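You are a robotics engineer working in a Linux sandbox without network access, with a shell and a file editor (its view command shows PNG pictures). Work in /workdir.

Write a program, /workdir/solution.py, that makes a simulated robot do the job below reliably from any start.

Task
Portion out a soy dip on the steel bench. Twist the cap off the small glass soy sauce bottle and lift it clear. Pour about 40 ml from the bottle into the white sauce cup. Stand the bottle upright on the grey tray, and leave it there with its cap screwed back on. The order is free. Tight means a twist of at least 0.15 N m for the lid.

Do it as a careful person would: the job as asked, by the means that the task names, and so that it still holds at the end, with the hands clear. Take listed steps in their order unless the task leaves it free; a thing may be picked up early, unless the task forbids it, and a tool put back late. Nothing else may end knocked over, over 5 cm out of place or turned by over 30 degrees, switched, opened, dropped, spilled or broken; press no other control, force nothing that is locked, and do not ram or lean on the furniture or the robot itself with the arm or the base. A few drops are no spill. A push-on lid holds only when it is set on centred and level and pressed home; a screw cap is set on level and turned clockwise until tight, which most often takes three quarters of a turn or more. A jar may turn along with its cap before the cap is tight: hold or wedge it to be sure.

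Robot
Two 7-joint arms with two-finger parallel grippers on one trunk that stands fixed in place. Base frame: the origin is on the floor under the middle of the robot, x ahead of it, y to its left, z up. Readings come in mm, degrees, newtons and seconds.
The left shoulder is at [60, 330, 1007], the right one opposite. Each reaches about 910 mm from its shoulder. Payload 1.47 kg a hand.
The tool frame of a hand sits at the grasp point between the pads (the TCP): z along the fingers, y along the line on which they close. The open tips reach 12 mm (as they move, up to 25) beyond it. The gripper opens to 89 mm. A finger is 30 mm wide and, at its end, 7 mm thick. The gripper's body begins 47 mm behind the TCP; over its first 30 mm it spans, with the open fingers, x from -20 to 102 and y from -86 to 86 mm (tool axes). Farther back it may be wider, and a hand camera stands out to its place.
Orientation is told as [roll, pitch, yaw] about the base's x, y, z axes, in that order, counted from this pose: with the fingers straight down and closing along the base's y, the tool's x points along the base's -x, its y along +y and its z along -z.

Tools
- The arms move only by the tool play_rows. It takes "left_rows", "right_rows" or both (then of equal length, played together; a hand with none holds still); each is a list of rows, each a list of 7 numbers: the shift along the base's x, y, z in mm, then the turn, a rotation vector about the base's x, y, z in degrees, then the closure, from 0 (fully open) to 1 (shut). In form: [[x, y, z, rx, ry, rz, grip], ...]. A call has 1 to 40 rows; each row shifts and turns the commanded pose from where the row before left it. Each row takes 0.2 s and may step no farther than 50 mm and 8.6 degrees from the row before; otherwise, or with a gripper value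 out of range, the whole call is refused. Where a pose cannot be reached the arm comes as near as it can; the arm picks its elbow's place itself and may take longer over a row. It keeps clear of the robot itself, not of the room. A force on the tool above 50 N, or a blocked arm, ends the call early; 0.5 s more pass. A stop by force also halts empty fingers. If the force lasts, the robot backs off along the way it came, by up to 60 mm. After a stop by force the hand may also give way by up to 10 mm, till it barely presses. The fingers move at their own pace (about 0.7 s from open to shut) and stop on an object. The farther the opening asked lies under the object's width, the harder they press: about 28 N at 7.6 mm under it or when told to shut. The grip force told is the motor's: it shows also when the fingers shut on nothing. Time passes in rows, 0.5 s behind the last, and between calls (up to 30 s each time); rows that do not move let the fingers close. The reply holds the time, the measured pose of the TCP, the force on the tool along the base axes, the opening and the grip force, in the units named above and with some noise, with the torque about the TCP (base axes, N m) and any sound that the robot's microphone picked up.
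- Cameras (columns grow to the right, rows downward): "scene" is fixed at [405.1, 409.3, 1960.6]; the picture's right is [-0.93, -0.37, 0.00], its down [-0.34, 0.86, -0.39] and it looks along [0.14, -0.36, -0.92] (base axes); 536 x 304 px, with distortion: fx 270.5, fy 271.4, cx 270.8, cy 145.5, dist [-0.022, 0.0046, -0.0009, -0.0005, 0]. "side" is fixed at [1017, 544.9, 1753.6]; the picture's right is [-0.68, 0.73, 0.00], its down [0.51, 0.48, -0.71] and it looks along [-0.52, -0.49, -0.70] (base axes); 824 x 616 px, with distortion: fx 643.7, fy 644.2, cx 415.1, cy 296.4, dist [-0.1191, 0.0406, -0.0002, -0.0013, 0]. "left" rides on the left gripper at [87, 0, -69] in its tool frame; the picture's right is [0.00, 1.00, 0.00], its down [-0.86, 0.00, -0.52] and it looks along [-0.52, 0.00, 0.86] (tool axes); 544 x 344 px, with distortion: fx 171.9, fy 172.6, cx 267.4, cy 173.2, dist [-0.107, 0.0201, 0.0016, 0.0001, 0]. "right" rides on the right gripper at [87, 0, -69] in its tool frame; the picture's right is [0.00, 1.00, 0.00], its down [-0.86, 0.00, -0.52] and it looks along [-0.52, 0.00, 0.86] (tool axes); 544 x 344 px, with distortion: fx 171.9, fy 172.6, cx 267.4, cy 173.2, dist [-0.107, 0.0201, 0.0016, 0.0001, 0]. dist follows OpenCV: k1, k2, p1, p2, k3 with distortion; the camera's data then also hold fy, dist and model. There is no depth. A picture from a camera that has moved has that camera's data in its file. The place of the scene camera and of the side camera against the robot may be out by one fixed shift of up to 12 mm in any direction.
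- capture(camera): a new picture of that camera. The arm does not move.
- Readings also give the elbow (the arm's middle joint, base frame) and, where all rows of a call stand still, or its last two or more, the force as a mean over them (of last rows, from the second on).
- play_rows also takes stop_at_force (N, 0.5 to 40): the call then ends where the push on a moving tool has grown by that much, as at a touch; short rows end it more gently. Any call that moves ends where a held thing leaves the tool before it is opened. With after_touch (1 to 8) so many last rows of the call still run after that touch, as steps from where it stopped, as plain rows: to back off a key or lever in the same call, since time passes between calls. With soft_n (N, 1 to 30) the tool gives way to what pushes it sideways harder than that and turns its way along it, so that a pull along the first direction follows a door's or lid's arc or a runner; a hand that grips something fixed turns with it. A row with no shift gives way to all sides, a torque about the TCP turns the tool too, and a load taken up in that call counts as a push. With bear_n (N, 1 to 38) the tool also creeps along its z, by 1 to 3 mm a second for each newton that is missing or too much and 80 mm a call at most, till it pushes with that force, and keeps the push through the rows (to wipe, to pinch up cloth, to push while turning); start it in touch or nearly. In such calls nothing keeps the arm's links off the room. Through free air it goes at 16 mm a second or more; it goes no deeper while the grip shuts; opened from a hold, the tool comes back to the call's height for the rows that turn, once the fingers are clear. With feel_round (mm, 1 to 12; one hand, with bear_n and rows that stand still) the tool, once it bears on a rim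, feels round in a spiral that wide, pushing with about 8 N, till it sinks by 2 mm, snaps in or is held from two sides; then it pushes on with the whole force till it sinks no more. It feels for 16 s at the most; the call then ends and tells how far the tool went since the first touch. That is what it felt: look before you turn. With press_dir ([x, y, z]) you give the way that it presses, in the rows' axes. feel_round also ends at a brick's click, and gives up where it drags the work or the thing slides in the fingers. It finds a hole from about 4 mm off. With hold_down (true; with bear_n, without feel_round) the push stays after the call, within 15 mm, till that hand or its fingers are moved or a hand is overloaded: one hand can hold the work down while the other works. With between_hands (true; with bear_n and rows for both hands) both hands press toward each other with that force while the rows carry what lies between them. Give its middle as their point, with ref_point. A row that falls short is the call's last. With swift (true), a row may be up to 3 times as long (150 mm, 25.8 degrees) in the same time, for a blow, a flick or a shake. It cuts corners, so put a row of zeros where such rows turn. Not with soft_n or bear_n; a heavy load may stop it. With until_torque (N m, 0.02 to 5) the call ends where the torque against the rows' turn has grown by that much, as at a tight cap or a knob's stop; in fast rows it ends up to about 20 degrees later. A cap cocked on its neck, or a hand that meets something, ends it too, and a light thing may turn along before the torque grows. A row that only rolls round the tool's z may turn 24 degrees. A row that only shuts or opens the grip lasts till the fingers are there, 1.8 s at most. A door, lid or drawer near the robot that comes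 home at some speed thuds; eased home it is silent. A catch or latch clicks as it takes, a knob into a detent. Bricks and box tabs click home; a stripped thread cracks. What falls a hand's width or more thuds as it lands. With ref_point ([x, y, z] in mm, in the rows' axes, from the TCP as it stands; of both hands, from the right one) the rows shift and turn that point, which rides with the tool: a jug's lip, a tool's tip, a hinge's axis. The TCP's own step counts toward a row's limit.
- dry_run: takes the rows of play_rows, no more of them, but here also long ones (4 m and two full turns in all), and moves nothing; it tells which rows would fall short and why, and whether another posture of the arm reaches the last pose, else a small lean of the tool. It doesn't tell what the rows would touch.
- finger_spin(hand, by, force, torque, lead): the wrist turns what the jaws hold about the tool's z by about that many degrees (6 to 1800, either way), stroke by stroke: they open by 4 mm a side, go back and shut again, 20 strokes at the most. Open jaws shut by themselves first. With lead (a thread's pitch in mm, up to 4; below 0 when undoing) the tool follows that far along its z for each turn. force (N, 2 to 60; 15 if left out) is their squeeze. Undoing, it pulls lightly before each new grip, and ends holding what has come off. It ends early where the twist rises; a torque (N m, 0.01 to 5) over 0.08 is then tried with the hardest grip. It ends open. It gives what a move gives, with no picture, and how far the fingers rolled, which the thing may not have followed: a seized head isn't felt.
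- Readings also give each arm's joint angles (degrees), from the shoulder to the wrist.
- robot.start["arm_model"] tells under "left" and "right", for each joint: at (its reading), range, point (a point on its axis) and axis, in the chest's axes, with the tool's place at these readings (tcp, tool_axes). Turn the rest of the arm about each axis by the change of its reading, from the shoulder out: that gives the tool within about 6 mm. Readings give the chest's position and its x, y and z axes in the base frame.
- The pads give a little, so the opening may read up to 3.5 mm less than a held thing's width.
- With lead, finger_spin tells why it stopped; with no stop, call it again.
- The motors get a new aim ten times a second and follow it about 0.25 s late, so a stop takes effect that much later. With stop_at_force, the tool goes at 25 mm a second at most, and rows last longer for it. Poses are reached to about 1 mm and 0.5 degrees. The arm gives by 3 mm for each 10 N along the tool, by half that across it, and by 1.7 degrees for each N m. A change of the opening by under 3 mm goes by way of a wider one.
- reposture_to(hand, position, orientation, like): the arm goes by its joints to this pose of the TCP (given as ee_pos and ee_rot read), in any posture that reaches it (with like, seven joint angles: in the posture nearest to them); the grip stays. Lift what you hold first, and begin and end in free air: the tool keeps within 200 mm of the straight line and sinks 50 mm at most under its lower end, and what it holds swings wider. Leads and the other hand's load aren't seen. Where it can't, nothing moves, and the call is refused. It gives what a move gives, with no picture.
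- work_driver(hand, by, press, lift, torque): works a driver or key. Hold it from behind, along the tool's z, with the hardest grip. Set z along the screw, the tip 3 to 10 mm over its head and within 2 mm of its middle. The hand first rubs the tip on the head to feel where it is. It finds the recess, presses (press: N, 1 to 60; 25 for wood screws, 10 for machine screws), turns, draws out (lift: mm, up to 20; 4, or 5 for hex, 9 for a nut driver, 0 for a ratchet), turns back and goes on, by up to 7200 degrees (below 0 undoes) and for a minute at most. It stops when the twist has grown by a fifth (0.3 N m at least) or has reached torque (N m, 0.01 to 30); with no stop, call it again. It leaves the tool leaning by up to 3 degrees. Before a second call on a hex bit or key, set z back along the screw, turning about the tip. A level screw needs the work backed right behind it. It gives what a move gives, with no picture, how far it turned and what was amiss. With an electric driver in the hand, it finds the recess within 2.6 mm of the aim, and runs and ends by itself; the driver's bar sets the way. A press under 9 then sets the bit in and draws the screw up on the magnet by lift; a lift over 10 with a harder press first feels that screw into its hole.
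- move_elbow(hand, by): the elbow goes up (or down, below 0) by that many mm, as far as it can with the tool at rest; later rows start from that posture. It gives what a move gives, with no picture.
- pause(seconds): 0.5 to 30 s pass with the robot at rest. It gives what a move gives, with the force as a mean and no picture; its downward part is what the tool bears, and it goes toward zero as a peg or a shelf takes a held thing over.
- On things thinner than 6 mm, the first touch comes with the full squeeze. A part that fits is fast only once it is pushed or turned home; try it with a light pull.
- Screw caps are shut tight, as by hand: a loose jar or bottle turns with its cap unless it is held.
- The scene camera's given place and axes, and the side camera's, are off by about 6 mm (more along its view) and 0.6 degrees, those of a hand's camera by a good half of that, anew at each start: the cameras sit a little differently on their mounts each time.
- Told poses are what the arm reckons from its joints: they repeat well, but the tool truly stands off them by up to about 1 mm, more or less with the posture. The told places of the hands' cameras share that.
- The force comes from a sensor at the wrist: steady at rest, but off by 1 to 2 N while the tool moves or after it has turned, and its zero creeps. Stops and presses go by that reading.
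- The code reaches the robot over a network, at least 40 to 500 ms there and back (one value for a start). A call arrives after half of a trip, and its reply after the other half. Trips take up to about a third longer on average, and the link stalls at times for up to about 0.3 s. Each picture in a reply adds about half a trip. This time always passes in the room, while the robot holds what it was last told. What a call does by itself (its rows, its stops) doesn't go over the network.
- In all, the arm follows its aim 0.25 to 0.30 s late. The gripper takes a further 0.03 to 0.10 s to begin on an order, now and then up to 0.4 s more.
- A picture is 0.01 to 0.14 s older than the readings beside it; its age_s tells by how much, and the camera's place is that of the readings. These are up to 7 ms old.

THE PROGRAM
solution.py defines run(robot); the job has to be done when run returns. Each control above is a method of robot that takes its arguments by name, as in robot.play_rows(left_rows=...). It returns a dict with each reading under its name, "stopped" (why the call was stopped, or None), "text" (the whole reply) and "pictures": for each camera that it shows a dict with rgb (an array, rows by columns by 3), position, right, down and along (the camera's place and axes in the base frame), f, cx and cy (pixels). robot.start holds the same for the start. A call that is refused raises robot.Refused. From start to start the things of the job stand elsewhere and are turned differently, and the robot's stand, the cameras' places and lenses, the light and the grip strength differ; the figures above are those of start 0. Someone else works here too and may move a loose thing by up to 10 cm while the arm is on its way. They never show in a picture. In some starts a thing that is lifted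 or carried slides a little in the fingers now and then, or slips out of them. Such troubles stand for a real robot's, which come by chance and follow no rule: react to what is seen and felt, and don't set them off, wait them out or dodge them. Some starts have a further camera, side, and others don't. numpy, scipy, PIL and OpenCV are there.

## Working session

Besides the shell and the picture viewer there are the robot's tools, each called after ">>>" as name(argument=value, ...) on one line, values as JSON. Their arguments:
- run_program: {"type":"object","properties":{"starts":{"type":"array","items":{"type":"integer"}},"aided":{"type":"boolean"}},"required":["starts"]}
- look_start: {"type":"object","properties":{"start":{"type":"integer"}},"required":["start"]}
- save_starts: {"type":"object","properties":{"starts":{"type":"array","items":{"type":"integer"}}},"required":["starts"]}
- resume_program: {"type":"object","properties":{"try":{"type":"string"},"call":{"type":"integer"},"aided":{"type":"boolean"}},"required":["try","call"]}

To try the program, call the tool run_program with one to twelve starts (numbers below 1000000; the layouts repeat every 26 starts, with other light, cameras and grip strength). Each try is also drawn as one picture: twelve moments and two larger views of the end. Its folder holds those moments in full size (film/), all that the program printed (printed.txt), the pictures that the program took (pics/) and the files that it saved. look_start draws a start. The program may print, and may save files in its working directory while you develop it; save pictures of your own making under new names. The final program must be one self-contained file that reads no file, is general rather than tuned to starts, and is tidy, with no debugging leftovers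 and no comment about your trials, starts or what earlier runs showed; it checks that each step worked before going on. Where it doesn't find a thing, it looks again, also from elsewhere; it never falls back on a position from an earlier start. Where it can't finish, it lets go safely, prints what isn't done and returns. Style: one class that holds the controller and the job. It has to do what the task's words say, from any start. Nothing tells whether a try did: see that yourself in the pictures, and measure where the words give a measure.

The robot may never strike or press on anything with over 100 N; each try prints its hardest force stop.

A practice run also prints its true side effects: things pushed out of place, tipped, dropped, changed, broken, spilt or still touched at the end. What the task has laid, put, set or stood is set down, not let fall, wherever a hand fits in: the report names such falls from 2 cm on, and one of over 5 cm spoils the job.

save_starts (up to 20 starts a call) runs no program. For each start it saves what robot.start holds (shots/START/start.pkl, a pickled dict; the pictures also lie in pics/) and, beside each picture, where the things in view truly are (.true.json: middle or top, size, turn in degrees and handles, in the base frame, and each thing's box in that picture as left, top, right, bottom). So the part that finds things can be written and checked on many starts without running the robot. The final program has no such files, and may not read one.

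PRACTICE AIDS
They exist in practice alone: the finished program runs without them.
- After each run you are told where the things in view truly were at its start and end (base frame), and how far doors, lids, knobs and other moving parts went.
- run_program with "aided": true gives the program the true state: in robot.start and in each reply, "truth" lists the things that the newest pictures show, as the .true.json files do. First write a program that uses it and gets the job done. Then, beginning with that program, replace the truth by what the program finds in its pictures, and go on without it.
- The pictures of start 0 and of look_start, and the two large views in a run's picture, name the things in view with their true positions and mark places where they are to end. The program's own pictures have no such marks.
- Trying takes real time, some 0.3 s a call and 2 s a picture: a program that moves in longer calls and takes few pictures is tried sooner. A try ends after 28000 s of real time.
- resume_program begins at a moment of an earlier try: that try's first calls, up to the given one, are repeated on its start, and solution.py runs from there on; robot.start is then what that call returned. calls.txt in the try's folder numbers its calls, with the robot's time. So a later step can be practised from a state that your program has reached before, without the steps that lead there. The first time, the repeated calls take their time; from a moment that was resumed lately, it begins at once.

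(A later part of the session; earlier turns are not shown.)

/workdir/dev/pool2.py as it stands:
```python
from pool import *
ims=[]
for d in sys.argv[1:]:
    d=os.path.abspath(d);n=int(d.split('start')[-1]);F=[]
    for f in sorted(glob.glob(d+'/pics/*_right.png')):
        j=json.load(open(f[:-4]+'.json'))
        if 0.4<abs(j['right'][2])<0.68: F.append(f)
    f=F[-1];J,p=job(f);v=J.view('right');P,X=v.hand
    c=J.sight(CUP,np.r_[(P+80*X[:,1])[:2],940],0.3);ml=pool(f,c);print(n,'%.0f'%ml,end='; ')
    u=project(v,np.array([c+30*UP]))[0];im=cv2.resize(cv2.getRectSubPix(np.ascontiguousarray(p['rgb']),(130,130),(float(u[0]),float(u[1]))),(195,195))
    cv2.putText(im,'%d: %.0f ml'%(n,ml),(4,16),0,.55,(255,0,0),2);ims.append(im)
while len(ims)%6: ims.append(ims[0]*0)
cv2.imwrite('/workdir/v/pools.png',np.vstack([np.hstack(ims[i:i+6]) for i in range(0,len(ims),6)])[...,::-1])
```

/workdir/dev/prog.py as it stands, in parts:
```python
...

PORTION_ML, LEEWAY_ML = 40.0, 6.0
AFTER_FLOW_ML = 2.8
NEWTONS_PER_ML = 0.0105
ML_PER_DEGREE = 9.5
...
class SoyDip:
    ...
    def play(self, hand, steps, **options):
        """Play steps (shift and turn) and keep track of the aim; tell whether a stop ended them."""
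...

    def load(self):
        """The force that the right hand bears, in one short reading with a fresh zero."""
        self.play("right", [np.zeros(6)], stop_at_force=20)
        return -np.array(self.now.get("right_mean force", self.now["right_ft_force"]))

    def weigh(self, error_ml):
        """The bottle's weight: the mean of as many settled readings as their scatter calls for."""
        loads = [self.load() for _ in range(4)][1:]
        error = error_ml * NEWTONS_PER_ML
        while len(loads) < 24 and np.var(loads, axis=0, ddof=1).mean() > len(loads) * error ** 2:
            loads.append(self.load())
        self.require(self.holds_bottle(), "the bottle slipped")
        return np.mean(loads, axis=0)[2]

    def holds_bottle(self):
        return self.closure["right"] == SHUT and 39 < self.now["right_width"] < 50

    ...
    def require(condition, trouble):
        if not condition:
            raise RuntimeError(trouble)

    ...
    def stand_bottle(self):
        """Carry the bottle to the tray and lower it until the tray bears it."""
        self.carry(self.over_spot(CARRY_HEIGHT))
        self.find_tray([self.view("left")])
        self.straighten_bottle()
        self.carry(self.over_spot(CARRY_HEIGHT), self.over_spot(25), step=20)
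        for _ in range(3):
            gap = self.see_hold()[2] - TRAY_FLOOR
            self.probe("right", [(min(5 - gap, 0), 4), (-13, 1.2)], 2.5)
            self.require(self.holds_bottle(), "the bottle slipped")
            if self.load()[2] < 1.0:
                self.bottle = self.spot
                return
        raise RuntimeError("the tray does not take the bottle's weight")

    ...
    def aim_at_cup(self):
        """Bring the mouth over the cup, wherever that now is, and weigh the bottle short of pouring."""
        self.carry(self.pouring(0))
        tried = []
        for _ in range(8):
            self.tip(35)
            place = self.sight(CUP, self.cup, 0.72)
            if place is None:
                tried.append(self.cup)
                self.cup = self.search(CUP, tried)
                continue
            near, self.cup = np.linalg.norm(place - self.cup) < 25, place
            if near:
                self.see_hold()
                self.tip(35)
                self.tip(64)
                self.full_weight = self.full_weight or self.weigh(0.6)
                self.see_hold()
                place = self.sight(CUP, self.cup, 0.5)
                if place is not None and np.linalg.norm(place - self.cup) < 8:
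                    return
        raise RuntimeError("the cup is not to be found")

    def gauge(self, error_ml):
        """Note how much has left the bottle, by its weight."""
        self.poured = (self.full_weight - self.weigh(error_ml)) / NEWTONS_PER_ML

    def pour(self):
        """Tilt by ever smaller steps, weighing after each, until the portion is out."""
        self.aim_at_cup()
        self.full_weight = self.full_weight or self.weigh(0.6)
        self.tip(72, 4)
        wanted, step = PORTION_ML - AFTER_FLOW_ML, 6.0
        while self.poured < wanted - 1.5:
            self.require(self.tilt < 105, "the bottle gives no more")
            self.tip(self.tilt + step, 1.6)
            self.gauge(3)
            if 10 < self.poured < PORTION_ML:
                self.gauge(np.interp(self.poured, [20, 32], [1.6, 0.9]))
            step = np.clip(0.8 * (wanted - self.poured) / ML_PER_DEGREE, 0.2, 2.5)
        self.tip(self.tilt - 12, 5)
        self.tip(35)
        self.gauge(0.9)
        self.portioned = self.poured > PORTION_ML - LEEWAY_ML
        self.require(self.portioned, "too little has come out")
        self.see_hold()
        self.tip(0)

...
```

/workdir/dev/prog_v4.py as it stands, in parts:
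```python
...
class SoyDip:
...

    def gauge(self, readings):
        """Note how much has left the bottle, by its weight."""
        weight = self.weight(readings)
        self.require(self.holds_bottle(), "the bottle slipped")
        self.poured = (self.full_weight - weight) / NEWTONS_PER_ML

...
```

>>> run_program(starts=[64,65,66,67,68,69,70,71,72,73,74,75])

```text
start 64: the program ran to its end; ended at 182 s after 162 calls; force stops 0; side effects: none; picture: runs/030_start64/film.png
truly, at the start (base frame, mm): soy sauce bottle middle [677.0, -83.0, 1031.0], turned -163.0 degrees; sauce cup middle [658.0, -344.0, 964.0], turned 145.0 degrees; service tray middle [662.0, 293.0, 950.0], turned 90.0 degrees; lid middle [677.0, -83.0, 1117.0], turned -163.0 degrees
truly, at the end (base frame, mm): soy sauce bottle middle [610.0, 289.0, 1035.0], turned -158.0 degrees; sauce cup middle [658.0, -344.0, 964.0], turned 145.0 degrees; service tray middle [662.0, 293.0, 950.0], turned 90.0 degrees; lid middle [610.0, 289.0, 1121.0], turned -104.0 degrees; dish lid middle [875.0, 220.0, 987.0], turned -92.0 degrees; firm tofu block middle [875.0, 220.0, 957.0], turned -92.0 degrees; long dish middle [875.0, 220.0, 958.0], turned -92.0 degrees
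Done: about 40 ml poured; the bottle stands capped on the tray.

start 65: the program ran to its end; ended at 236 s after 207 calls; force stops 0; side effects: none; picture: runs/030_start65/film.png
truly, at the start (base frame, mm): soy sauce bottle middle [565.0, 25.0, 1031.0], turned -45.0 degrees; sauce cup middle [576.0, -244.0, 964.0], turned 153.0 degrees; service tray middle [676.0, 302.0, 950.0], turned -90.0 degrees; lid middle [565.0, 25.0, 1117.0], turned -45.0 degrees
truly, at the end (base frame, mm): soy sauce bottle middle [610.0, 302.0, 1035.0], turned -66.0 degrees; sauce cup middle [576.0, -244.0, 964.0], turned 153.0 degrees; service tray middle [676.0, 302.0, 950.0], turned -90.0 degrees; lid middle [610.0, 302.0, 1121.0], turned -10.0 degrees; dish lid middle [875.0, 270.0, 987.0], turned -92.0 degrees; firm tofu block middle [875.0, 270.0, 957.0], turned -92.0 degrees; long dish middle [875.0, 270.0, 958.0], turned -92.0 degrees
Trouble: the bottle slipped.
Done: about 45 ml poured; the bottle stands capped on the tray.

start 66: the program ran to its end; ended at 230 s after 191 calls; force stops 0; side effects: none; picture: runs/030_start66/film.png
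truly, at the start (base frame, mm): soy sauce bottle middle [775.0, -42.0, 1031.0], turned -27.0 degrees; sauce cup middle [609.0, -117.0, 964.0], turned 171.0 degrees; service tray middle [676.0, 302.0, 950.0], turned -90.0 degrees; lid middle [775.0, -42.0, 1117.0], turned -27.0 degrees
truly, at the end (base frame, mm): soy sauce bottle middle [608.0, 298.0, 1035.0], turned -10.0 degrees; sauce cup middle [609.0, -117.0, 964.0], turned 171.0 degrees; service tray middle [676.0, 302.0, 950.0], turned -90.0 degrees; lid middle [608.0, 298.0, 1121.0], turned 45.0 degrees; dish lid middle [875.0, 270.0, 987.0], turned -92.0 degrees; firm tofu block middle [875.0, 270.0, 957.0], turned -92.0 degrees; long dish middle [875.0, 270.0, 958.0], turned -92.0 degrees
Trouble: the bottle slipped.
Done: about 37 ml poured; the bottle stands capped on the tray.

start 67: the program ran to its end; ended at 197 s after 185 calls; force stops 0; side effects: none; picture: runs/030_start67/film.png
truly, at the start (base frame, mm): soy sauce bottle middle [579.0, -127.0, 1031.0], turned 16.0 degrees; sauce cup middle [679.0, -205.0, 964.0], turned -105.0 degrees; service tray middle [641.0, 307.0, 950.0], turned 92.0 degrees; lid middle [579.0, -127.0, 1117.0], turned 16.0 degrees
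truly, at the end (base frame, mm): soy sauce bottle middle [610.0, 301.0, 1035.0], turned 18.0 degrees; sauce cup middle [679.0, -205.0, 964.0], turned -105.0 degrees; service tray middle [641.0, 307.0, 950.0], turned 92.0 degrees; lid middle [610.0, 301.0, 1121.0], turned 70.0 degrees; dish lid middle [875.0, 220.0, 987.0], turned -92.0 degrees; firm tofu block middle [875.0, 220.0, 957.0], turned -92.0 degrees; long dish middle [875.0, 220.0, 958.0], turned -92.0 degrees
Done: about 40 ml poured; the bottle stands capped on the tray.

start 68: the program ran to its end; ended at 203 s after 183 calls; force stops 0; side effects: none; picture: runs/030_start68/film.png
truly, at the start (base frame, mm): soy sauce bottle middle [747.0, -45.0, 1031.0], turned 65.0 degrees; sauce cup middle [605.0, -439.0, 964.0], turned -74.0 degrees; service tray middle [676.0, 252.0, 950.0], turned -90.0 degrees
truly, at the end (base frame, mm): soy sauce bottle middle [608.0, 278.0, 1035.0], turned 72.0 degrees; sauce cup middle [605.0, -439.0, 964.0], turned -74.0 degrees; service tray middle [676.0, 252.0, 950.0], turned -90.0 degrees; lid middle [608.0, 278.0, 1121.0], turned 127.0 degrees; dish lid middle [875.0, 220.0, 987.0], turned -92.0 degrees; firm tofu block middle [875.0, 220.0, 957.0], turned -92.0 degrees; long dish middle [875.0, 220.0, 958.0], turned -92.0 degrees
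truly, parts that move: kitchen scale tare button slides from 0 (shut) to 2 (open) mm: -0 at the start, -0 to -0 on the way, -0 at the end
Done: about 40 ml poured; the bottle stands capped on the tray.

start 69: the program ran to its end; ended at 197 s after 186 calls; force stops 0; side effects: none; picture: runs/030_start69/film.png
truly, at the start (base frame, mm): soy sauce bottle middle [577.0, -74.0, 1031.0], turned 151.0 degrees; sauce cup middle [719.0, -124.0, 964.0], turned -120.0 degrees; service tray middle [646.0, 330.0, 950.0], turned 81.0 degrees; lid middle [577.0, -74.0, 1117.0], turned 151.0 degrees
truly, at the end (base frame, mm): soy sauce bottle middle [612.0, 304.0, 1035.0], turned 143.0 degrees; sauce cup middle [719.0, -124.0, 964.0], turned -120.0 degrees; service tray middle [646.0, 330.0, 950.0], turned 81.0 degrees; lid middle [612.0, 304.0, 1121.0], turned -160.0 degrees; dish lid middle [875.0, 270.0, 987.0], turned -92.0 degrees; firm tofu block middle [875.0, 270.0, 957.0], turned -92.0 degrees; long dish middle [875.0, 270.0, 958.0], turned -92.0 degrees
Done: about 40 ml poured; the bottle stands capped on the tray.

start 70: the program ran to its end; ended at 187 s after 156 calls; force stops 0; side effects: none; picture: runs/030_start70/film.png
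truly, at the start (base frame, mm): soy sauce bottle middle [744.0, -222.0, 1031.0], turned -123.0 degrees; sauce cup middle [570.0, -40.0, 964.0], turned -116.0 degrees; service tray middle [671.0, 281.0, 950.0], turned -90.0 degrees
truly, at the end (base frame, mm): soy sauce bottle middle [610.0, 285.0, 1035.0], turned -99.0 degrees; sauce cup middle [570.0, -40.0, 964.0], turned -116.0 degrees; service tray middle [671.0, 281.0, 950.0], turned -90.0 degrees; lid middle [610.0, 285.0, 1121.0], turned -42.0 degrees; dish lid middle [875.0, 220.0, 987.0], turned -92.0 degrees; firm tofu block middle [875.0, 220.0, 957.0], turned -92.0 degrees; long dish middle [875.0, 220.0, 958.0], turned -92.0 degrees
Done: about 40 ml poured; the bottle stands capped on the tray.

start 71: the program ran to its end; ended at 219 s after 188 calls; force stops 0; side effects: none; picture: runs/030_start71/film.png
truly, at the start (base frame, mm): soy sauce bottle middle [604.0, -15.0, 1031.0], turned -28.0 degrees; sauce cup middle [637.0, -207.0, 964.0], turned -23.0 degrees; service tray middle [676.0, 302.0, 950.0], turned -90.0 degrees; lid middle [604.0, -15.0, 1117.0], turned -28.0 degrees
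truly, at the end (base frame, mm): soy sauce bottle middle [609.0, 298.0, 1035.0], turned -36.0 degrees; sauce cup middle [637.0, -207.0, 964.0], turned -23.0 degrees; service tray middle [676.0, 302.0, 950.0], turned -90.0 degrees; lid middle [609.0, 298.0, 1121.0], turned 20.0 degrees; dish lid middle [875.0, 270.0, 987.0], turned -92.0 degrees; firm tofu block middle [875.0, 270.0, 957.0], turned -92.0 degrees; long dish middle [875.0, 270.0, 958.0], turned -92.0 degrees
Done: about 38 ml poured; the bottle stands capped on the tray.

start 72: the program ran to its end; ended at 172 s after 150 calls; force stops 0; side effects: none; picture: runs/030_start72/film.png
truly, at the start (base frame, mm): soy sauce bottle middle [546.0, -194.0, 1031.0], turned 57.0 degrees; sauce cup middle [775.0, -95.0, 964.0], turned 173.0 degrees; service tray middle [658.0, 297.0, 950.0], turned -87.0 degrees; lid middle [546.0, -194.0, 1117.0], turned 57.0 degrees
truly, at the end (base frame, mm): soy sauce bottle middle [609.0, 288.0, 1035.0], turned 56.0 degrees; sauce cup middle [775.0, -95.0, 964.0], turned 173.0 degrees; service tray middle [658.0, 297.0, 950.0], turned -87.0 degrees; lid middle [609.0, 288.0, 1121.0], turned 111.0 degrees; dish lid middle [875.0, 270.0, 987.0], turned -92.0 degrees; firm tofu block middle [875.0, 270.0, 957.0], turned -92.0 degrees; long dish middle [875.0, 270.0, 958.0], turned -92.0 degrees
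Done: about 37 ml poured; the bottle stands capped on the tray.

start 73: the program ran to its end; ended at 218 s after 148 calls; force stops 0; side effects: none; picture: runs/030_start73/film.png
truly, at the start (base frame, mm): soy sauce bottle middle [572.0, -25.0, 1031.0], turned 154.0 degrees; sauce cup middle [649.0, -454.0, 964.0], turned 162.0 degrees; service tray middle [644.0, 271.0, 950.0], turned 90.0 degrees; lid middle [572.0, -25.0, 1117.0], turned 154.0 degrees
truly, at the end (base frame, mm): soy sauce bottle middle [610.0, 286.0, 1035.0], turned 144.0 degrees; sauce cup middle [649.0, -454.0, 964.0], turned 162.0 degrees; service tray middle [644.0, 271.0, 950.0], turned 90.0 degrees; lid middle [610.0, 286.0, 1121.0], turned -160.0 degrees; dish lid middle [875.0, 220.0, 987.0], turned -92.0 degrees; firm tofu block middle [875.0, 220.0, 957.0], turned -92.0 degrees; long dish middle [875.0, 220.0, 958.0], turned -92.0 degrees
Done: about 40 ml poured; the bottle stands capped on the tray.

start 74: the program ran to its end; ended at 267 s after 195 calls; force stops 0; side effects: none; picture: runs/030_start74/film.png
truly, at the start (base frame, mm): soy sauce bottle middle [571.0, 33.0, 1031.0], turned -167.0 degrees; sauce cup middle [694.0, -289.0, 964.0], turned -103.0 degrees; service tray middle [676.0, 352.0, 950.0], turned -90.0 degrees; lid middle [571.0, 33.0, 1117.0], turned -167.0 degrees
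truly, at the end (base frame, mm): soy sauce bottle middle [609.0, 305.0, 1035.0], turned 177.0 degrees; sauce cup middle [694.0, -289.0, 964.0], turned -103.0 degrees; service tray middle [676.0, 352.0, 950.0], turned -90.0 degrees; lid middle [609.0, 305.0, 1121.0], turned -123.0 degrees; dish lid middle [875.0, 320.0, 987.0], turned -92.0 degrees; firm tofu block middle [875.0, 320.0, 957.0], turned -92.0 degrees; long dish middle [875.0, 320.0, 958.0], turned -92.0 degrees
Done: about 40 ml poured; the bottle stands capped on the tray.

start 75: the program ran to its end; ended at 208 s after 174 calls; force stops 0; side effects: none; picture: runs/030_start75/film.png
truly, at the start (base frame, mm): soy sauce bottle middle [803.0, -203.0, 1031.0], turned -24.0 degrees; sauce cup middle [589.0, -124.0, 964.0], turned -64.0 degrees; service tray middle [676.0, 302.0, 950.0], turned -90.0 degrees
truly, at the end (base frame, mm): soy sauce bottle middle [611.0, 285.0, 1035.0], turned -6.0 degrees; sauce cup middle [589.0, -124.0, 964.0], turned -64.0 degrees; service tray middle [676.0, 302.0, 950.0], turned -90.0 degrees; lid middle [611.0, 285.0, 1121.0], turned 48.0 degrees; dish lid middle [875.0, 270.0, 987.0], turned -92.0 degrees; firm tofu block middle [875.0, 270.0, 957.0], turned -92.0 degrees; long dish middle [875.0, 270.0, 958.0], turned -92.0 degrees
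Done: about 46 ml poured; the bottle stands capped on the tray.
```

```bash
cd /workdir; python3 dev/pool2.py runs/030*; echo; for s in 65 75 66 72; do echo == $s; awk 'NR>1{d=$2-p; printf "%s", ($4=="capture")?" C"$1" ":sprintf(" %.1f",d)} {p=$2}' runs/030_start$s/calls.txt; echo; done
```

```text
64 48; 65 47; 66 43; 67 42; 68 41; 69 45; 70 36; 71 43; 72 44; 73 47; 74 43; 75 39; 
== 65
 2.8 C3  C4  2.3 C6  1.9 3.3 C9  1.4 C11  1.2 C13  1.8 2.1 2.0 0.9 1.9 1.6 1.5 1.1 1.0 C23  1.6 C25  1.3 C27  1.8 1.8 1.5 C31  1.9 1.6 C34  C35  1.7 C37  3.6 0.9 1.0 C41  1.5 1.7 1.2 2.7 2.3 C47  1.5 C49  1.6 1.8 1.5 4.0 3.1 1.3 0.9 C57  0.9 1.7 1.5 C61  2.2 1.9 2.7 2.0 C66  C67  1.1 2.0 0.9 0.8 0.9 0.9 0.9 0.8 0.9 0.9 0.9 0.8 0.9 0.9 0.9 0.8 0.9 0.9 0.8 0.9 0.9 0.8 0.9 0.9 0.8 0.9 1.1 C95  C96  2.7 1.5 0.9 0.9 0.8 0.9 1.1 0.8 0.9 0.9 0.8 1.1 0.8 0.9 0.9 0.9 0.8 1.1 0.9 0.8 0.9 0.9 0.8 0.9 0.9 0.8 0.9 0.9 0.8 0.9 0.9 0.8 0.9 0.9 0.9 0.8 0.9 0.9 0.9 0.8 0.9 0.9 0.8 0.9 0.9 0.8 0.9 0.9 0.8 0.9 0.9 1.5 2.2 0.9 0.8 0.9 0.9 0.8 0.9 0.9 0.8 0.9 0.9 0.8 0.9 0.9 0.8 0.9 C165  2.2 1.9 2.7 2.6 C170  C171  1.7 C173  3.7 0.9 1.0 C177  1.0 1.9 1.8 0.9 C182  1.2 4.2 1.1 1.3 1.4 C188  1.6 C190  1.6 1.0 4.9 2.2 0.8 0.9 0.8 0.9 0.9 1.0 1.3 1.7 1.3 1.4 C205  1.8 1.2
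== 75
 2.8 C3  C4  2.4 C6  1.9 4.0 C9  2.2 C11  1.3 C13  1.9 1.9 1.5 C17  2.1 1.9 1.9 C21  C22  1.7 C24  3.7 0.9 1.1 C28  1.6 2.1 2.1 2.7 1.5 C34  1.6 C36  2.5 1.3 1.5 3.9 2.5 1.3 0.9 C44  1.0 1.7 1.5 C48  1.9 1.7 1.5 1.9 C53  C54  1.2 2.0 0.9 0.9 0.9 0.9 0.8 1.0 0.9 0.9 0.9 0.9 0.9 0.9 0.9 0.9 0.9 0.9 C73  C74  1.9 1.5 0.9 0.9 0.9 0.9 1.1 0.9 0.9 0.9 0.9 1.1 0.9 0.9 0.9 1.0 1.1 0.9 0.8 0.9 0.9 0.9 0.9 0.9 0.9 0.9 0.9 0.9 0.9 0.9 0.9 0.9 0.9 0.9 0.9 0.9 0.9 0.9 0.9 0.9 0.9 0.9 0.9 0.9 0.9 1.0 0.9 0.8 0.9 0.9 1.0 1.4 2.3 0.9 0.9 0.9 0.9 0.9 C133  2.1 1.7 1.7 2.3 C138  C139  2.2 C141  3.6 0.9 1.1 C145  1.2 1.8 1.9 0.9 C150  1.3 4.2 1.1 1.3 1.5 C156  1.6 C158  1.6 1.1 4.4 2.3 0.9 0.9 0.9 0.9 1.1 1.3 1.7 1.3 2.3 C172  1.7 1.3
== 66
 2.9 C3  C4  2.4 C6  2.1 3.9 C9  2.2 C11  1.4 C13  2.1 1.8 2.0 0.9 1.5 1.7 1.1 1.7 C22  2.3 C24  1.5 C26  1.9 1.9 1.5 C30  2.1 1.7 1.7 C34  C35  1.8 C37  3.6 0.9 1.1 C41  1.6 1.8 1.3 2.1 1.5 C47  1.6 C49  1.7 1.3 1.6 4.0 2.3 1.3 0.9 C57  1.1 1.7 1.6 C61  2.3 1.7 1.5 1.9 C66  C67  1.2 2.0 0.9 0.9 0.9 0.9 0.9 0.9 1.0 0.9 0.9 0.9 0.9 0.9 0.9 1.0 0.9 0.9 0.9 0.9 0.9 C89  C90  2.1 1.6 1.0 0.9 0.9 0.9 1.1 0.9 0.9 0.9 1.0 1.1 0.9 0.9 0.9 0.9 1.1 1.0 0.9 0.9 0.9 0.9 0.9 0.9 1.0 0.9 0.9 0.9 0.9 0.9 0.9 1.0 0.9 0.9 0.9 0.9 0.9 0.9 0.9 1.0 0.9 0.9 0.9 0.9 0.9 0.9 1.0 0.9 0.9 0.9 0.9 0.9 1.5 2.4 0.9 0.9 0.9 0.9 C149  2.4 1.7 1.9 1.6 C154  C155  1.8 C157  3.6 0.9 1.2 C161  1.2 1.6 1.9 0.9 C166  1.4 4.5 1.2 1.3 1.5 C172  1.7 C174  1.7 1.3 4.2 2.1 1.0 0.9 0.9 0.9 0.9 1.1 1.4 1.7 1.3 1.5 C189  2.6 1.3
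== 72
 2.8 C3  C4  2.4 C6  2.0 2.9 C9  1.4 C11  1.2 C13  1.7 1.9 1.4 C17  2.2 1.9 1.6 C21  C22  1.6 C24  3.4 0.9 1.0 C28  1.5 1.6 1.2 1.9 1.5 C34  1.7 C36  1.6 1.1 1.4 4.0 2.2 1.3 0.8 C44  0.9 1.6 1.5 C48  2.0 1.8 1.5 2.1 C53  C54  1.1 1.9 0.8 0.9 0.8 0.9 0.9 0.8 0.9 0.8 0.9 C66  C67  2.0 1.4 0.9 0.8 0.9 0.8 1.1 0.9 0.8 0.9 0.8 1.1 0.8 0.9 0.8 0.9 1.1 0.8 0.9 0.9 0.8 0.8 0.9 0.9 0.8 0.9 0.8 0.9 0.8 0.9 0.9 0.8 0.9 0.8 1.5 2.2 0.9 0.9 0.8 0.9 C108  2.1 1.8 1.5 1.5 C113  C114  1.7 C116  3.4 0.9 1.0 C120  1.2 1.6 1.8 0.9 C125  1.2 4.2 1.1 1.2 1.5 C131  1.6 C133  1.7 1.3 3.9 2.0 0.9 0.9 0.8 0.9 0.8 1.1 1.2 1.7 1.5 1.6 C148  1.7 1.3
```

View /workdir/v/pools.png

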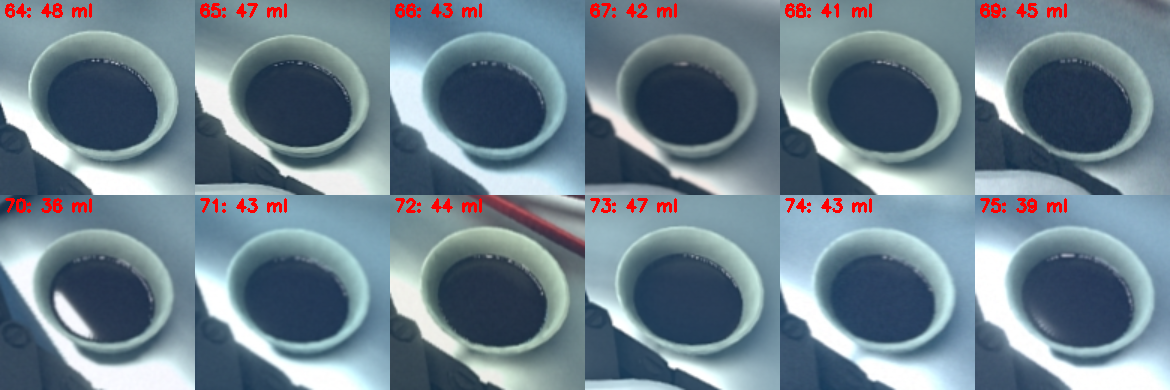

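```bash
cd /workdir && cat > dev/weigh.py <<'E'
import numpy as np
def run(robot):
    F=[]
    for _ in range(40):
        r=robot.play_rows(right_rows=[[0,0,0,0,0,0,1]],stop_at_force=20)
        F.append(r.get("right_mean force",r["right_ft_force"]))
    F=np.array(F);ml=(2.38+F[:,2])/.0105
    print('ml %.1f'%ml[10:].mean(),'sd',F[10:].std(0).round(3),np.int32(ml.round()).tolist())
E
cp dev/weigh.py solution.py; sed -n '125,128p' runs/030_start75/calls.txt; sed -n '147,150p' runs/030_start65/calls.txt
```

```text
125 141.7 s play_rows
126 143.1 s play_rows
127 145.4 s play_rows
128 146.3 s play_rows
147 161.6 s play_rows
148 163.1 s play_rows
149 165.3 s play_rows
150 166.2 s play_rows
```

>>> resume_program(try="030_start75", call=127)

```text
start 75: the program ran to its end; ended at 181 s after 40 calls; force stops 0; side effects: soy is still touched; soy/cap is still touched; picture: runs/031_start75/film.png
truly, at the start (base frame, mm): soy sauce bottle middle [803.0, -203.0, 1031.0], turned -24.0 degrees; sauce cup middle [589.0, -124.0, 964.0], turned -64.0 degrees; service tray middle [676.0, 302.0, 950.0], turned -90.0 degrees
truly, at the end (base frame, mm): soy sauce bottle middle [518.0, -114.0, 1099.0], turned -6.0 degrees; sauce cup middle [589.0, -124.0, 964.0], turned -64.0 degrees; service tray middle [676.0, 302.0, 950.0], turned -90.0 degrees; lid middle [572.0, 408.0, 1182.0], turned -40.0 degrees; dish lid middle [875.0, 270.0, 987.0], turned -92.0 degrees; tongs middle [880.0, -85.0, 955.0], turned -87.0 degrees; firm tofu block middle [875.0, 270.0, 957.0], turned -92.0 degrees; long dish middle [875.0, 270.0, 958.0], turned -92.0 degrees; corn cob piece middle [874.0, -307.0, 957.0], turned -90.0 degrees
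ml 43.2 sd [0.026 0.025 0.03 ] [39, 47, 42, 46, 46, 46, 44, 41, 44, 41, 42, 41, 43, 44, 47, 43, 45, 40, 49, 47, 49, 45, 42, 46, 49, 40, 46, 43, 41, 42, 45, 40, 39, 39, 42, 46, 43, 39, 40, 43]
```

>>> resume_program(try="030_start65", call=149)

```text
start 65: the program ran to its end; ended at 200 s after 40 calls; force stops 0; side effects: soy is still touched; soy/cap is still touched; picture: runs/032_start65/film.png
truly, at the start (base frame, mm): soy sauce bottle middle [565.0, 25.0, 1031.0], turned -45.0 degrees; sauce cup middle [576.0, -244.0, 964.0], turned 153.0 degrees; service tray middle [676.0, 302.0, 950.0], turned -90.0 degrees; lid middle [565.0, 25.0, 1117.0], turned -45.0 degrees
truly, at the end (base frame, mm): soy sauce bottle middle [507.0, -218.0, 1098.0], turned -85.0 degrees; sauce cup middle [576.0, -244.0, 964.0], turned 153.0 degrees; service tray middle [676.0, 302.0, 950.0], turned -90.0 degrees; lid middle [570.0, 425.0, 1182.0], turned -99.0 degrees; dish lid middle [875.0, 270.0, 987.0], turned -92.0 degrees; corn cob piece middle [874.0, -307.0, 957.0], turned -90.0 degrees; firm tofu block middle [875.0, 270.0, 957.0], turned -92.0 degrees; long dish middle [875.0, 270.0, 958.0], turned -92.0 degrees; tongs middle [880.0, -85.0, 955.0], turned -87.0 degrees; corn cob piece middle [888.0, -358.0, 957.0], turned -53.0 degrees
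ml 43.3 sd [0.029 0.033 0.041] [61, 41, 42, 49, 40, 41, 50, 48, 48, 38, 37, 42, 52, 42, 46, 45, 44, 45, 44, 41, 46, 47, 48, 46, 39, 38, 42, 43, 38, 38, 47, 49, 47, 42, 37, 49, 46, 37, 41, 46]
```

>>> resume_program(try="030_start75", call=91)

```text
start 75: the program ran to its end; ended at 147 s after 40 calls; force stops 0; side effects: soy tipped; soy is still touched; soy/cap is still touched; picture: runs/033_start75/film.png
truly, at the start (base frame, mm): soy sauce bottle middle [803.0, -203.0, 1031.0], turned -24.0 degrees; sauce cup middle [589.0, -124.0, 964.0], turned -64.0 degrees; service tray middle [676.0, 302.0, 950.0], turned -90.0 degrees
truly, at the end (base frame, mm): soy sauce bottle middle [492.0, -109.0, 1014.0], turned -68.0 degrees; sauce cup middle [589.0, -124.0, 964.0], turned -64.0 degrees; service tray middle [676.0, 302.0, 950.0], turned -90.0 degrees; lid middle [572.0, 408.0, 1182.0], turned -40.0 degrees; dish lid middle [875.0, 270.0, 987.0], turned -92.0 degrees; tongs middle [880.0, -85.0, 955.0], turned -87.0 degrees; firm tofu block middle [875.0, 270.0, 957.0], turned -92.0 degrees; long dish middle [875.0, 270.0, 958.0], turned -92.0 degrees; corn cob piece middle [874.0, -307.0, 957.0], turned -90.0 degrees
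ml 34.2 sd [0.016 0.025 0.035] [13, 18, 26, 24, 27, 26, 35, 29, 34, 29, 31, 32, 33, 32, 28, 28, 33, 34, 30, 33, 32, 33, 33, 33, 34, 40, 38, 36, 31, 36, 40, 30, 35, 35, 36, 33, 40, 36, 40, 36]
```

```bash
cd /workdir && cp dev/prog.py solution.py
```

```text
(no output)
```

```bash
cd /workdir && cat > dev/flowsim.py <<'E'
import numpy as np
rng=np.random.default_rng(0)
class B:
    def __init__(s):
        s.sd=np.exp(rng.uniform(np.log(.014),np.log(.055)))/.0105;s.t0=81.2+abs(rng.normal())*1.0;s.dt=rng.uniform(.83,1.35);s.V=0;s.th=72;s.T=0;s.sl=rng.uniform(9,10.5)
    def go(s,t):
        s.T+=t;e=s.sl*(s.th-s.t0)-s.V
        if e>0: s.V+=e-(e**-1.5+.004*t)**(-2/3)
    def tip(s,th): s.go(.5);s.th=th;s.go(s.dt-.5)
    def load(s): s.go(s.dt);return rng.normal(size=3)*s.sd+[0,0,s.V]
    def fixed(s,n): return np.mean([s.load()[2] for _ in range(n+1)][1:])
    def adapt(s,e):
        L=[s.load() for _ in range(4)][1:]
        while len(L)<24 and np.var(L,0,ddof=1).mean()>len(L)*e*e: L.append(s.load())
        return np.mean(L,0)[2]
def v5(b):
    z=b.adapt(.6);p=0;step=6;w=37.2
    while p<w-1.5:
        b.tip(b.th+step);p=b.adapt(3)-z
        if 10<p<40: p=b.adapt(np.interp(p,[20,32],[1.6,.9]))-z
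        step=np.clip(.8*(w-p)/9.5,.2,2.5)
    b.tip(35);return b.adapt(.9)-z
def fx(nz,nf,ne,af,band,g,hi=40,mx=2.5):
    def f(b):
        z=b.fixed(nz);p=0;step=6;w=40-af
        while p<w-band:
            b.tip(b.th+step);p=b.fixed(3)-z
            if 10<p<hi: p=b.fixed(nf)-z
            step=np.clip(g*(w-p)/9.5,.1,mx)
        b.tip(35);return b.fixed(ne)-z
    return f
def ev(name,f):
    R=[]
    for _ in range(3000): b=B();e=f(b);R.append((b.V,e-b.V,b.T))
    R=np.array(R);print(name,'mean %.1f sd %.2f'%(R[:,0].mean(),R[:,0].std()),np.percentile(R[:,0],[.2,2,98,99.8]).round(1),'est sd %.2f time %.0f'%(R[:,1].std(),R[:,2].mean()))
ev('v5',v5)
for a in[(16,8,10,2,1.5,.8),(16,8,10,1.5,1.5,.6),(16,8,10,1,1.5,.6,42),(16,8,10,1,1.5,.5,42),(16,10,10,1,1.5,.6,42),(16,6,10,1,1.5,.6,42),(16,8,10,1,1.5,.6,43,2.0),(16,8,10,1,1.5,.7,43,2.0),(20,10,12,1,1.5,.6,43,2.0)]: ev(a,fx(*a))
E
python3 dev/flowsim.py
```

```text
v5 mean 39.0 sd 1.63 [34.5 35.7 42.6 44.1] est sd 1.20 time 84
(16, 8, 10, 2, 1.5, 0.8) mean 39.5 sd 1.44 [34.7 36.4 42.4 43.8] est sd 1.22 time 83
(16, 8, 10, 1.5, 1.5, 0.6) mean 39.0 sd 1.29 [34.4 36.1 41.7 42.9] est sd 1.21 time 95
(16, 8, 10, 1, 1.5, 0.6, 42) mean 39.6 sd 1.28 [35.5 36.7 42.4 43.9] est sd 1.18 time 96
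(16, 8, 10, 1, 1.5, 0.5, 42) mean 39.1 sd 1.19 [34.9 36.5 41.7 42.8] est sd 1.23 time 109
(16, 10, 10, 1, 1.5, 0.6, 42) mean 39.5 sd 1.26 [34.9 36.7 42.2 43.4] est sd 1.25 time 102
(16, 6, 10, 1, 1.5, 0.6, 42) mean 39.5 sd 1.38 [35.1 36.4 42.4 43.9] est sd 1.25 time 90
(16, 8, 10, 1, 1.5, 0.6, 43, 2.0) mean 39.6 sd 1.31 [35.1 36.8 42.3 43.7] est sd 1.22 time 99
(16, 8, 10, 1, 1.5, 0.7, 43, 2.0) mean 40.1 sd 1.30 [35.7 37.4 42.9 44.2] est sd 1.28 time 94
(20, 10, 12, 1, 1.5, 0.6, 43, 2.0) mean 39.6 sd 1.18 [35.7 37.2 42.1 43.6] est sd 1.12 time 113
```

```bash
cd /workdir && python3 - <<'E'
p='dev/prog.py';s=open(p).read()
def rep(a,b,n=1):
    global s
    assert s.count(a)==n,(a,s.count(a));s=s.replace(a,b)
a=s.index('    def load(self):');b=s.index('    def holds_bottle')
s=s[:a]+'''    def load(self):
        """What the right hand bears, in one short reading with a fresh zero."""
        self.play("right", [np.zeros(6)], stop_at_force=20)
        return -self.now.get("right_mean force", self.now["right_ft_force"])[2]

    def weigh(self, readings):
        """The bottle's weight: the mean of so many readings, after one in which the arm settles."""
        loads = [self.load() for _ in range(1 + readings)]
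        self.require(self.holds_bottle(), "the bottle slipped")
        return np.mean(loads[1:])

'''+s[b:]
rep('self.load()[2]','self.load()',2)
rep('self.weigh(0.6)','self.weigh(16)',2)
rep('def gauge(self, error_ml)','def gauge(self, readings)')
rep('self.weigh(error_ml)','self.weigh(readings)')
rep('''            if 10 < self.poured < PORTION_ML:
                self.gauge(np.interp(self.poured, [20, 32], [1.6, 0.9]))
            step = np.clip(0.8 * (wanted - self.poured) / ML_PER_DEGREE, 0.2, 2.5)''','''            if 10 < self.poured < wanted + 4:
                self.gauge(8)
            step = min(0.65 * (wanted - self.poured) / ML_PER_DEGREE, 2.5)''')
rep('self.gauge(0.9)','self.gauge(10)')
rep('AFTER_FLOW_ML = 2.8','AFTER_FLOW_ML = 1.2')
rep('PORTION_ML, LEEWAY_ML = 40.0, 6.0','PORTION_ML, LEEWAY_ML = 40.0, 7.0')
open(p,'w').write(s)
E
cp dev/prog.py dev/prog_v6.py && cp dev/prog.py solution.py && python3 -c "import solution" && diff dev/prog_v4.py solution.py
```

```text
33,35c33,35
< PORTION_ML, LEEWAY_ML = 40.0, 8.0
< AFTER_FLOW_ML = 1.5
< NEWTONS_PER_ML = 0.0103
---
> PORTION_ML, LEEWAY_ML = 40.0, 7.0
> AFTER_FLOW_ML = 1.2
> NEWTONS_PER_ML = 0.0105
323,329c323,332
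<     def weight(self, readings):
<         """What the right hand bears: the mean of short readings, each with a fresh zero."""
<         forces = []
<         for _ in range(readings):
<             self.play("right", [np.zeros(6)], stop_at_force=20)
<             forces.append(self.now.get("right_mean force", self.now["right_ft_force"])[2])
<         return -np.mean(forces)
---
>     def load(self):
>         """What the right hand bears, in one short reading with a fresh zero."""
>         self.play("right", [np.zeros(6)], stop_at_force=20)
>         return -self.now.get("right_mean force", self.now["right_ft_force"])[2]
> 
>     def weigh(self, readings):
>         """The bottle's weight: the mean of so many readings, after one in which the arm settles."""
>         loads = [self.load() for _ in range(1 + readings)]
>         self.require(self.holds_bottle(), "the bottle slipped")
>         return np.mean(loads[1:])
551c554
<             if self.weight(1) < 1.0:
---
>             if self.load() < 1.0:
694c697
<                 self.full_weight = self.full_weight or self.weight(12)
---
>                 self.full_weight = self.full_weight or self.weigh(16)
703,705c706
<         weight = self.weight(readings)
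<         self.require(self.holds_bottle(), "the bottle slipped")
<         self.poured = (self.full_weight - weight) / NEWTONS_PER_ML
---
>         self.poured = (self.full_weight - self.weigh(readings)) / NEWTONS_PER_ML
710c711
<         self.full_weight = self.full_weight or self.weight(12)
---
>         self.full_weight = self.full_weight or self.weigh(16)
713c714
<         while self.poured < wanted - 3:
---
>         while self.poured < wanted - 1.5:
717,719c718,720
<             if 10 < self.poured < wanted:
<                 self.gauge(6)
<             step = np.clip(0.75 * (wanted - self.poured) / ML_PER_DEGREE, 0.25, 2.5)
---
>             if 10 < self.poured < wanted + 4:
>                 self.gauge(8)
>             step = min(0.65 * (wanted - self.poured) / ML_PER_DEGREE, 2.5)
722c723
<         self.gauge(6)
---
>         self.gauge(10)
757c758
<         if self.weight(1) > 1.0:
---
>         if self.load() > 1.0:
```

>>> run_program(starts=[76,77,78,79,80,81,82,83,84,85,86,87])

```text
start 76: the program ran to its end; ended at 248 s after 231 calls; force stops 0; side effects: none; picture: runs/034_start76/film.png
truly, at the start (base frame, mm): soy sauce bottle middle [722.0, 56.0, 1031.0], turned -66.0 degrees; sauce cup middle [570.0, 34.0, 964.0], turned 71.0 degrees; service tray middle [676.0, 302.0, 950.0], turned -90.0 degrees; lid middle [722.0, 56.0, 1117.0], turned -66.0 degrees
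truly, at the end (base frame, mm): soy sauce bottle middle [612.0, 306.0, 1035.0], turned -67.0 degrees; sauce cup middle [570.0, 34.0, 964.0], turned 71.0 degrees; service tray middle [676.0, 302.0, 950.0], turned -90.0 degrees; lid middle [612.0, 306.0, 1121.0], turned -10.0 degrees; dish lid middle [875.0, 270.0, 987.0], turned -92.0 degrees; firm tofu block middle [875.0, 270.0, 957.0], turned -92.0 degrees; long dish middle [875.0, 270.0, 958.0], turned -92.0 degrees
truly, parts that move: kitchen scale tare button slides from 0 (shut) to 2 (open) mm: -0 at the start, -0 to -0 on the way, -0 at the end
Trouble: the bottle slipped.
Trouble: the bottle slipped.
Trouble: the bottle slipped.
Done: about 39 ml poured; the bottle stands capped on the tray.

start 77: the program ran to its end; ended at 243 s after 191 calls; force stops 0; side effects: none; picture: runs/034_start77/film.png
truly, at the start (base frame, mm): soy sauce bottle middle [653.0, -130.0, 1031.0], turned 51.0 degrees; sauce cup middle [749.0, -124.0, 964.0], turned 177.0 degrees; service tray middle [650.0, 403.0, 950.0], turned 87.0 degrees
truly, at the end (base frame, mm): soy sauce bottle middle [607.0, 301.0, 1035.0], turned 54.0 degrees; sauce cup middle [749.0, -124.0, 964.0], turned 177.0 degrees; service tray middle [650.0, 403.0, 950.0], turned 86.0 degrees; lid middle [607.0, 301.0, 1121.0], turned 111.0 degrees; dish lid middle [875.0, 270.0, 987.0], turned -92.0 degrees; firm tofu block middle [875.0, 270.0, 957.0], turned -92.0 degrees; long dish middle [875.0, 270.0, 958.0], turned -92.0 degrees
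Done: about 42 ml poured; the bottle stands capped on the tray.

start 78: the program ran to its end; ended at 194 s after 176 calls; force stops 0; side effects: none; picture: runs/034_start78/film.png
truly, at the start (base frame, mm): soy sauce bottle middle [577.0, 53.0, 1031.0], turned 80.0 degrees; sauce cup middle [633.0, -220.0, 964.0], turned -4.0 degrees; service tray middle [676.0, 302.0, 950.0], turned -90.0 degrees; lid middle [577.0, 53.0, 1117.0], turned 80.0 degrees
truly, at the end (base frame, mm): soy sauce bottle middle [610.0, 302.0, 1035.0], turned 53.0 degrees; sauce cup middle [633.0, -220.0, 964.0], turned -4.0 degrees; service tray middle [676.0, 302.0, 950.0], turned -90.0 degrees; lid middle [610.0, 302.0, 1121.0], turned 120.0 degrees; dish lid middle [875.0, 270.0, 987.0], turned -92.0 degrees; firm tofu block middle [875.0, 270.0, 957.0], turned -92.0 degrees; long dish middle [875.0, 270.0, 958.0], turned -92.0 degrees
Done: about 41 ml poured; the bottle stands capped on the tray.

start 79: the program ran to its end; ended at 205 s after 189 calls; force stops 0; side effects: none; picture: runs/034_start79/film.png
truly, at the start (base frame, mm): soy sauce bottle middle [558.0, -10.0, 1031.0], turned -144.0 degrees; sauce cup middle [637.0, -120.0, 964.0], turned 153.0 degrees; service tray middle [575.0, 475.0, 950.0], turned -92.0 degrees; lid middle [558.0, -10.0, 1117.0], turned -144.0 degrees
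truly, at the end (base frame, mm): soy sauce bottle middle [541.0, 356.0, 1035.0], turned -150.0 degrees; sauce cup middle [637.0, -120.0, 964.0], turned 153.0 degrees; service tray middle [575.0, 475.0, 950.0], turned -92.0 degrees; lid middle [541.0, 356.0, 1121.0], turned -97.0 degrees; dish lid middle [825.0, 270.0, 987.0], turned -92.0 degrees; firm tofu block middle [825.0, 270.0, 957.0], turned -92.0 degrees; long dish middle [825.0, 270.0, 958.0], turned -92.0 degrees
Done: about 40 ml poured; the bottle stands capped on the tray.

start 80: the program ran to its end; ended at 257 s after 176 calls; force stops 0; side effects: none; picture: runs/034_start80/film.png
truly, at the start (base frame, mm): soy sauce bottle middle [795.0, -56.0, 1031.0], turned 20.0 degrees; sauce cup middle [667.0, -235.0, 964.0], turned -104.0 degrees; service tray middle [673.0, 431.0, 950.0], turned 90.0 degrees
truly, at the end (base frame, mm): soy sauce bottle middle [608.0, 306.0, 1035.0], turned 30.0 degrees; sauce cup middle [667.0, -235.0, 964.0], turned -104.0 degrees; service tray middle [673.0, 431.0, 950.0], turned 90.0 degrees; lid middle [608.0, 306.0, 1121.0], turned 85.0 degrees; dish lid middle [875.0, 270.0, 987.0], turned -92.0 degrees; firm tofu block middle [875.0, 270.0, 957.0], turned -92.0 degrees; long dish middle [875.0, 270.0, 958.0], turned -92.0 degrees
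truly, parts that move: kitchen scale tare button slides from 0 (shut) to 2 (open) mm: -0 at the start, -0 to -0 on the way, -0 at the end
Done: about 39 ml poured; the bottle stands capped on the tray.

start 81: the program ran to its end; ended at 215 s after 190 calls; force stops 0; side effects: none; picture: runs/034_start81/film.png
truly, at the start (base frame, mm): soy sauce bottle middle [736.0, 25.0, 1031.0], turned 137.0 degrees; sauce cup middle [767.0, -148.0, 964.0], turned -8.0 degrees; service tray middle [676.0, 302.0, 950.0], turned -90.0 degrees; lid middle [736.0, 25.0, 1117.0], turned 137.0 degrees
truly, at the end (base frame, mm): soy sauce bottle middle [609.0, 300.0, 1035.0], turned 142.0 degrees; sauce cup middle [767.0, -148.0, 964.0], turned -8.0 degrees; service tray middle [676.0, 302.0, 950.0], turned -90.0 degrees; lid middle [609.0, 300.0, 1121.0], turned -163.0 degrees; dish lid middle [875.0, 270.0, 987.0], turned -92.0 degrees; firm tofu block middle [875.0, 270.0, 957.0], turned -92.0 degrees; long dish middle [875.0, 270.0, 958.0], turned -92.0 degrees
Done: about 42 ml poured; the bottle stands capped on the tray.

start 82: the program ran to its end; ended at 234 s after 188 calls; force stops 0; side effects: none; picture: runs/034_start82/film.png
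truly, at the start (base frame, mm): soy sauce bottle middle [652.0, 14.0, 1031.0], turned -158.0 degrees; sauce cup middle [700.0, -140.0, 964.0], turned 83.0 degrees; service tray middle [676.0, 252.0, 950.0], turned -90.0 degrees; lid middle [652.0, 14.0, 1117.0], turned -158.0 degrees
truly, at the end (base frame, mm): soy sauce bottle middle [609.0, 276.0, 1035.0], turned -160.0 degrees; sauce cup middle [700.0, -140.0, 964.0], turned 83.0 degrees; service tray middle [676.0, 252.0, 950.0], turned -90.0 degrees; lid middle [609.0, 276.0, 1121.0], turned -105.0 degrees; dish lid middle [875.0, 220.0, 987.0], turned -92.0 degrees; firm tofu block middle [875.0, 220.0, 957.0], turned -92.0 degrees; long dish middle [875.0, 220.0, 958.0], turned -92.0 degrees
Done: about 41 ml poured; the bottle stands capped on the tray.

start 83: the program ran to its end; ended at 196 s after 187 calls; force stops 0; side effects: none; picture: runs/034_start83/film.png
truly, at the start (base frame, mm): soy sauce bottle middle [807.0, 118.0, 1031.0], turned -70.0 degrees; sauce cup middle [686.0, -153.0, 964.0], turned -171.0 degrees; service tray middle [676.0, 352.0, 950.0], turned -90.0 degrees
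truly, at the end (base frame, mm): soy sauce bottle middle [609.0, 303.0, 1035.0], turned -56.0 degrees; sauce cup middle [686.0, -153.0, 964.0], turned -171.0 degrees; service tray middle [676.0, 352.0, 950.0], turned -90.0 degrees; lid middle [609.0, 303.0, 1121.0], turned -2.0 degrees; dish lid middle [875.0, 320.0, 987.0], turned -92.0 degrees; firm tofu block middle [875.0, 320.0, 957.0], turned -92.0 degrees; long dish middle [875.0, 320.0, 958.0], turned -92.0 degrees
truly, parts that move: ultraviolet cabinet door turns from 0 (shut) to 110 (open) degrees: 0 at the start, 0 to 0 on the way, 0 at the end; kitchen scale tare button slides from 0 (shut) to 2 (open) mm: -0 at the start, -0 to -0 on the way, -0 at the end; food dial turns from -100 (shut) to 100 (open) degrees: -60 at the start, -60 to -60 on the way, -60 at the end
Done: about 43 ml poured; the bottle stands capped on the tray.

start 84: the program ran to its end; ended at 330 s after 221 calls; force stops 0; side effects: none; picture: runs/034_start84/film.png
truly, at the start (base frame, mm): soy sauce bottle middle [612.0, -172.0, 1031.0], turned 39.0 degrees; sauce cup middle [698.0, -288.0, 964.0], turned 82.0 degrees; service tray middle [676.0, 302.0, 950.0], turned -90.0 degrees; lid middle [612.0, -172.0, 1117.0], turned 39.0 degrees
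truly, at the end (base frame, mm): soy sauce bottle middle [613.0, 310.0, 1035.0], turned 54.0 degrees; sauce cup middle [698.0, -288.0, 964.0], turned 82.0 degrees; service tray middle [676.0, 302.0, 950.0], turned -90.0 degrees; lid middle [613.0, 310.0, 1121.0], turned 108.0 degrees; dish lid middle [875.0, 270.0, 987.0], turned -92.0 degrees; firm tofu block middle [875.0, 270.0, 957.0], turned -92.0 degrees; long dish middle [875.0, 270.0, 958.0], turned -92.0 degrees
Trouble: the bottle slipped.
Trouble: the bottle slipped.
Done: about 41 ml poured; the bottle stands capped on the tray.

start 85: the program ran to its end; ended at 261 s after 194 calls; force stops 0; side effects: none; picture: runs/034_start85/film.png
truly, at the start (base frame, mm): soy sauce bottle middle [786.0, -91.0, 1031.0], turned 122.0 degrees; sauce cup middle [575.0, -252.0, 964.0], turned -172.0 degrees; service tray middle [676.0, 252.0, 950.0], turned -90.0 degrees
truly, at the end (base frame, mm): soy sauce bottle middle [612.0, 287.0, 1035.0], turned 143.0 degrees; sauce cup middle [575.0, -252.0, 964.0], turned -172.0 degrees; service tray middle [676.0, 252.0, 950.0], turned -90.0 degrees; lid middle [612.0, 287.0, 1121.0], turned -163.0 degrees; dish lid middle [875.0, 220.0, 987.0], turned -92.0 degrees; firm tofu block middle [875.0, 220.0, 957.0], turned -92.0 degrees; long dish middle [875.0, 220.0, 958.0], turned -92.0 degrees
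truly, parts that move: ultraviolet cabinet start key slides from 0 (shut) to 3 (open) mm: -0 at the start, -0 to -0 on the way, -0 at the end; kitchen scale tare button slides from 0 (shut) to 2 (open) mm: -0 at the start, -0 to -0 on the way, -0 at the end
Trouble: the bottle slipped.
Done: about 42 ml poured; the bottle stands capped on the tray.

start 86: the program ran to its end; ended at 223 s after 188 calls; force stops 0; side effects: none; picture: runs/034_start86/film.png
truly, at the start (base frame, mm): soy sauce bottle middle [727.0, -14.0, 1031.0], turned 63.0 degrees; sauce cup middle [647.0, -168.0, 964.0], turned 180.0 degrees; service tray middle [638.0, 305.0, 950.0], turned -88.0 degrees; lid middle [727.0, -14.0, 1117.0], turned 63.0 degrees
truly, at the end (base frame, mm): soy sauce bottle middle [609.0, 296.0, 1035.0], turned 64.0 degrees; sauce cup middle [647.0, -168.0, 964.0], turned 180.0 degrees; service tray middle [638.0, 305.0, 950.0], turned -88.0 degrees; lid middle [609.0, 296.0, 1121.0], turned 120.0 degrees; dish lid middle [875.0, 220.0, 987.0], turned -92.0 degrees; firm tofu block middle [875.0, 220.0, 957.0], turned -92.0 degrees; long dish middle [875.0, 220.0, 958.0], turned -92.0 degrees
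truly, parts that move: kitchen scale tare button slides from 0 (shut) to 2 (open) mm: -0 at the start, -0 to -0 on the way, -0 at the end
Done: about 41 ml poured; the bottle stands capped on the tray.

start 87: the program ran to its end; ended at 236 s after 189 calls; force stops 0; side effects: none; picture: runs/034_start87/film.png
truly, at the start (base frame, mm): soy sauce bottle middle [797.0, -4.0, 1031.0], turned -11.0 degrees; sauce cup middle [672.0, -296.0, 964.0], turned -121.0 degrees; service tray middle [653.0, 246.0, 950.0], turned 94.0 degrees
truly, at the end (base frame, mm): soy sauce bottle middle [607.0, 267.0, 1035.0], turned -5.0 degrees; sauce cup middle [672.0, -296.0, 964.0], turned -121.0 degrees; service tray middle [653.0, 246.0, 950.0], turned 94.0 degrees; lid middle [607.0, 267.0, 1121.0], turned 50.0 degrees; dish lid middle [875.0, 270.0, 987.0], turned -92.0 degrees; firm tofu block middle [875.0, 270.0, 957.0], turned -92.0 degrees; long dish middle [875.0, 270.0, 958.0], turned -92.0 degrees
truly, parts that move: kitchen scale tare button slides from 0 (shut) to 2 (open) mm: -0 at the start, -0 to -0 on the way, -0 at the end
Done: about 42 ml poured; the bottle stands capped on the tray.
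```

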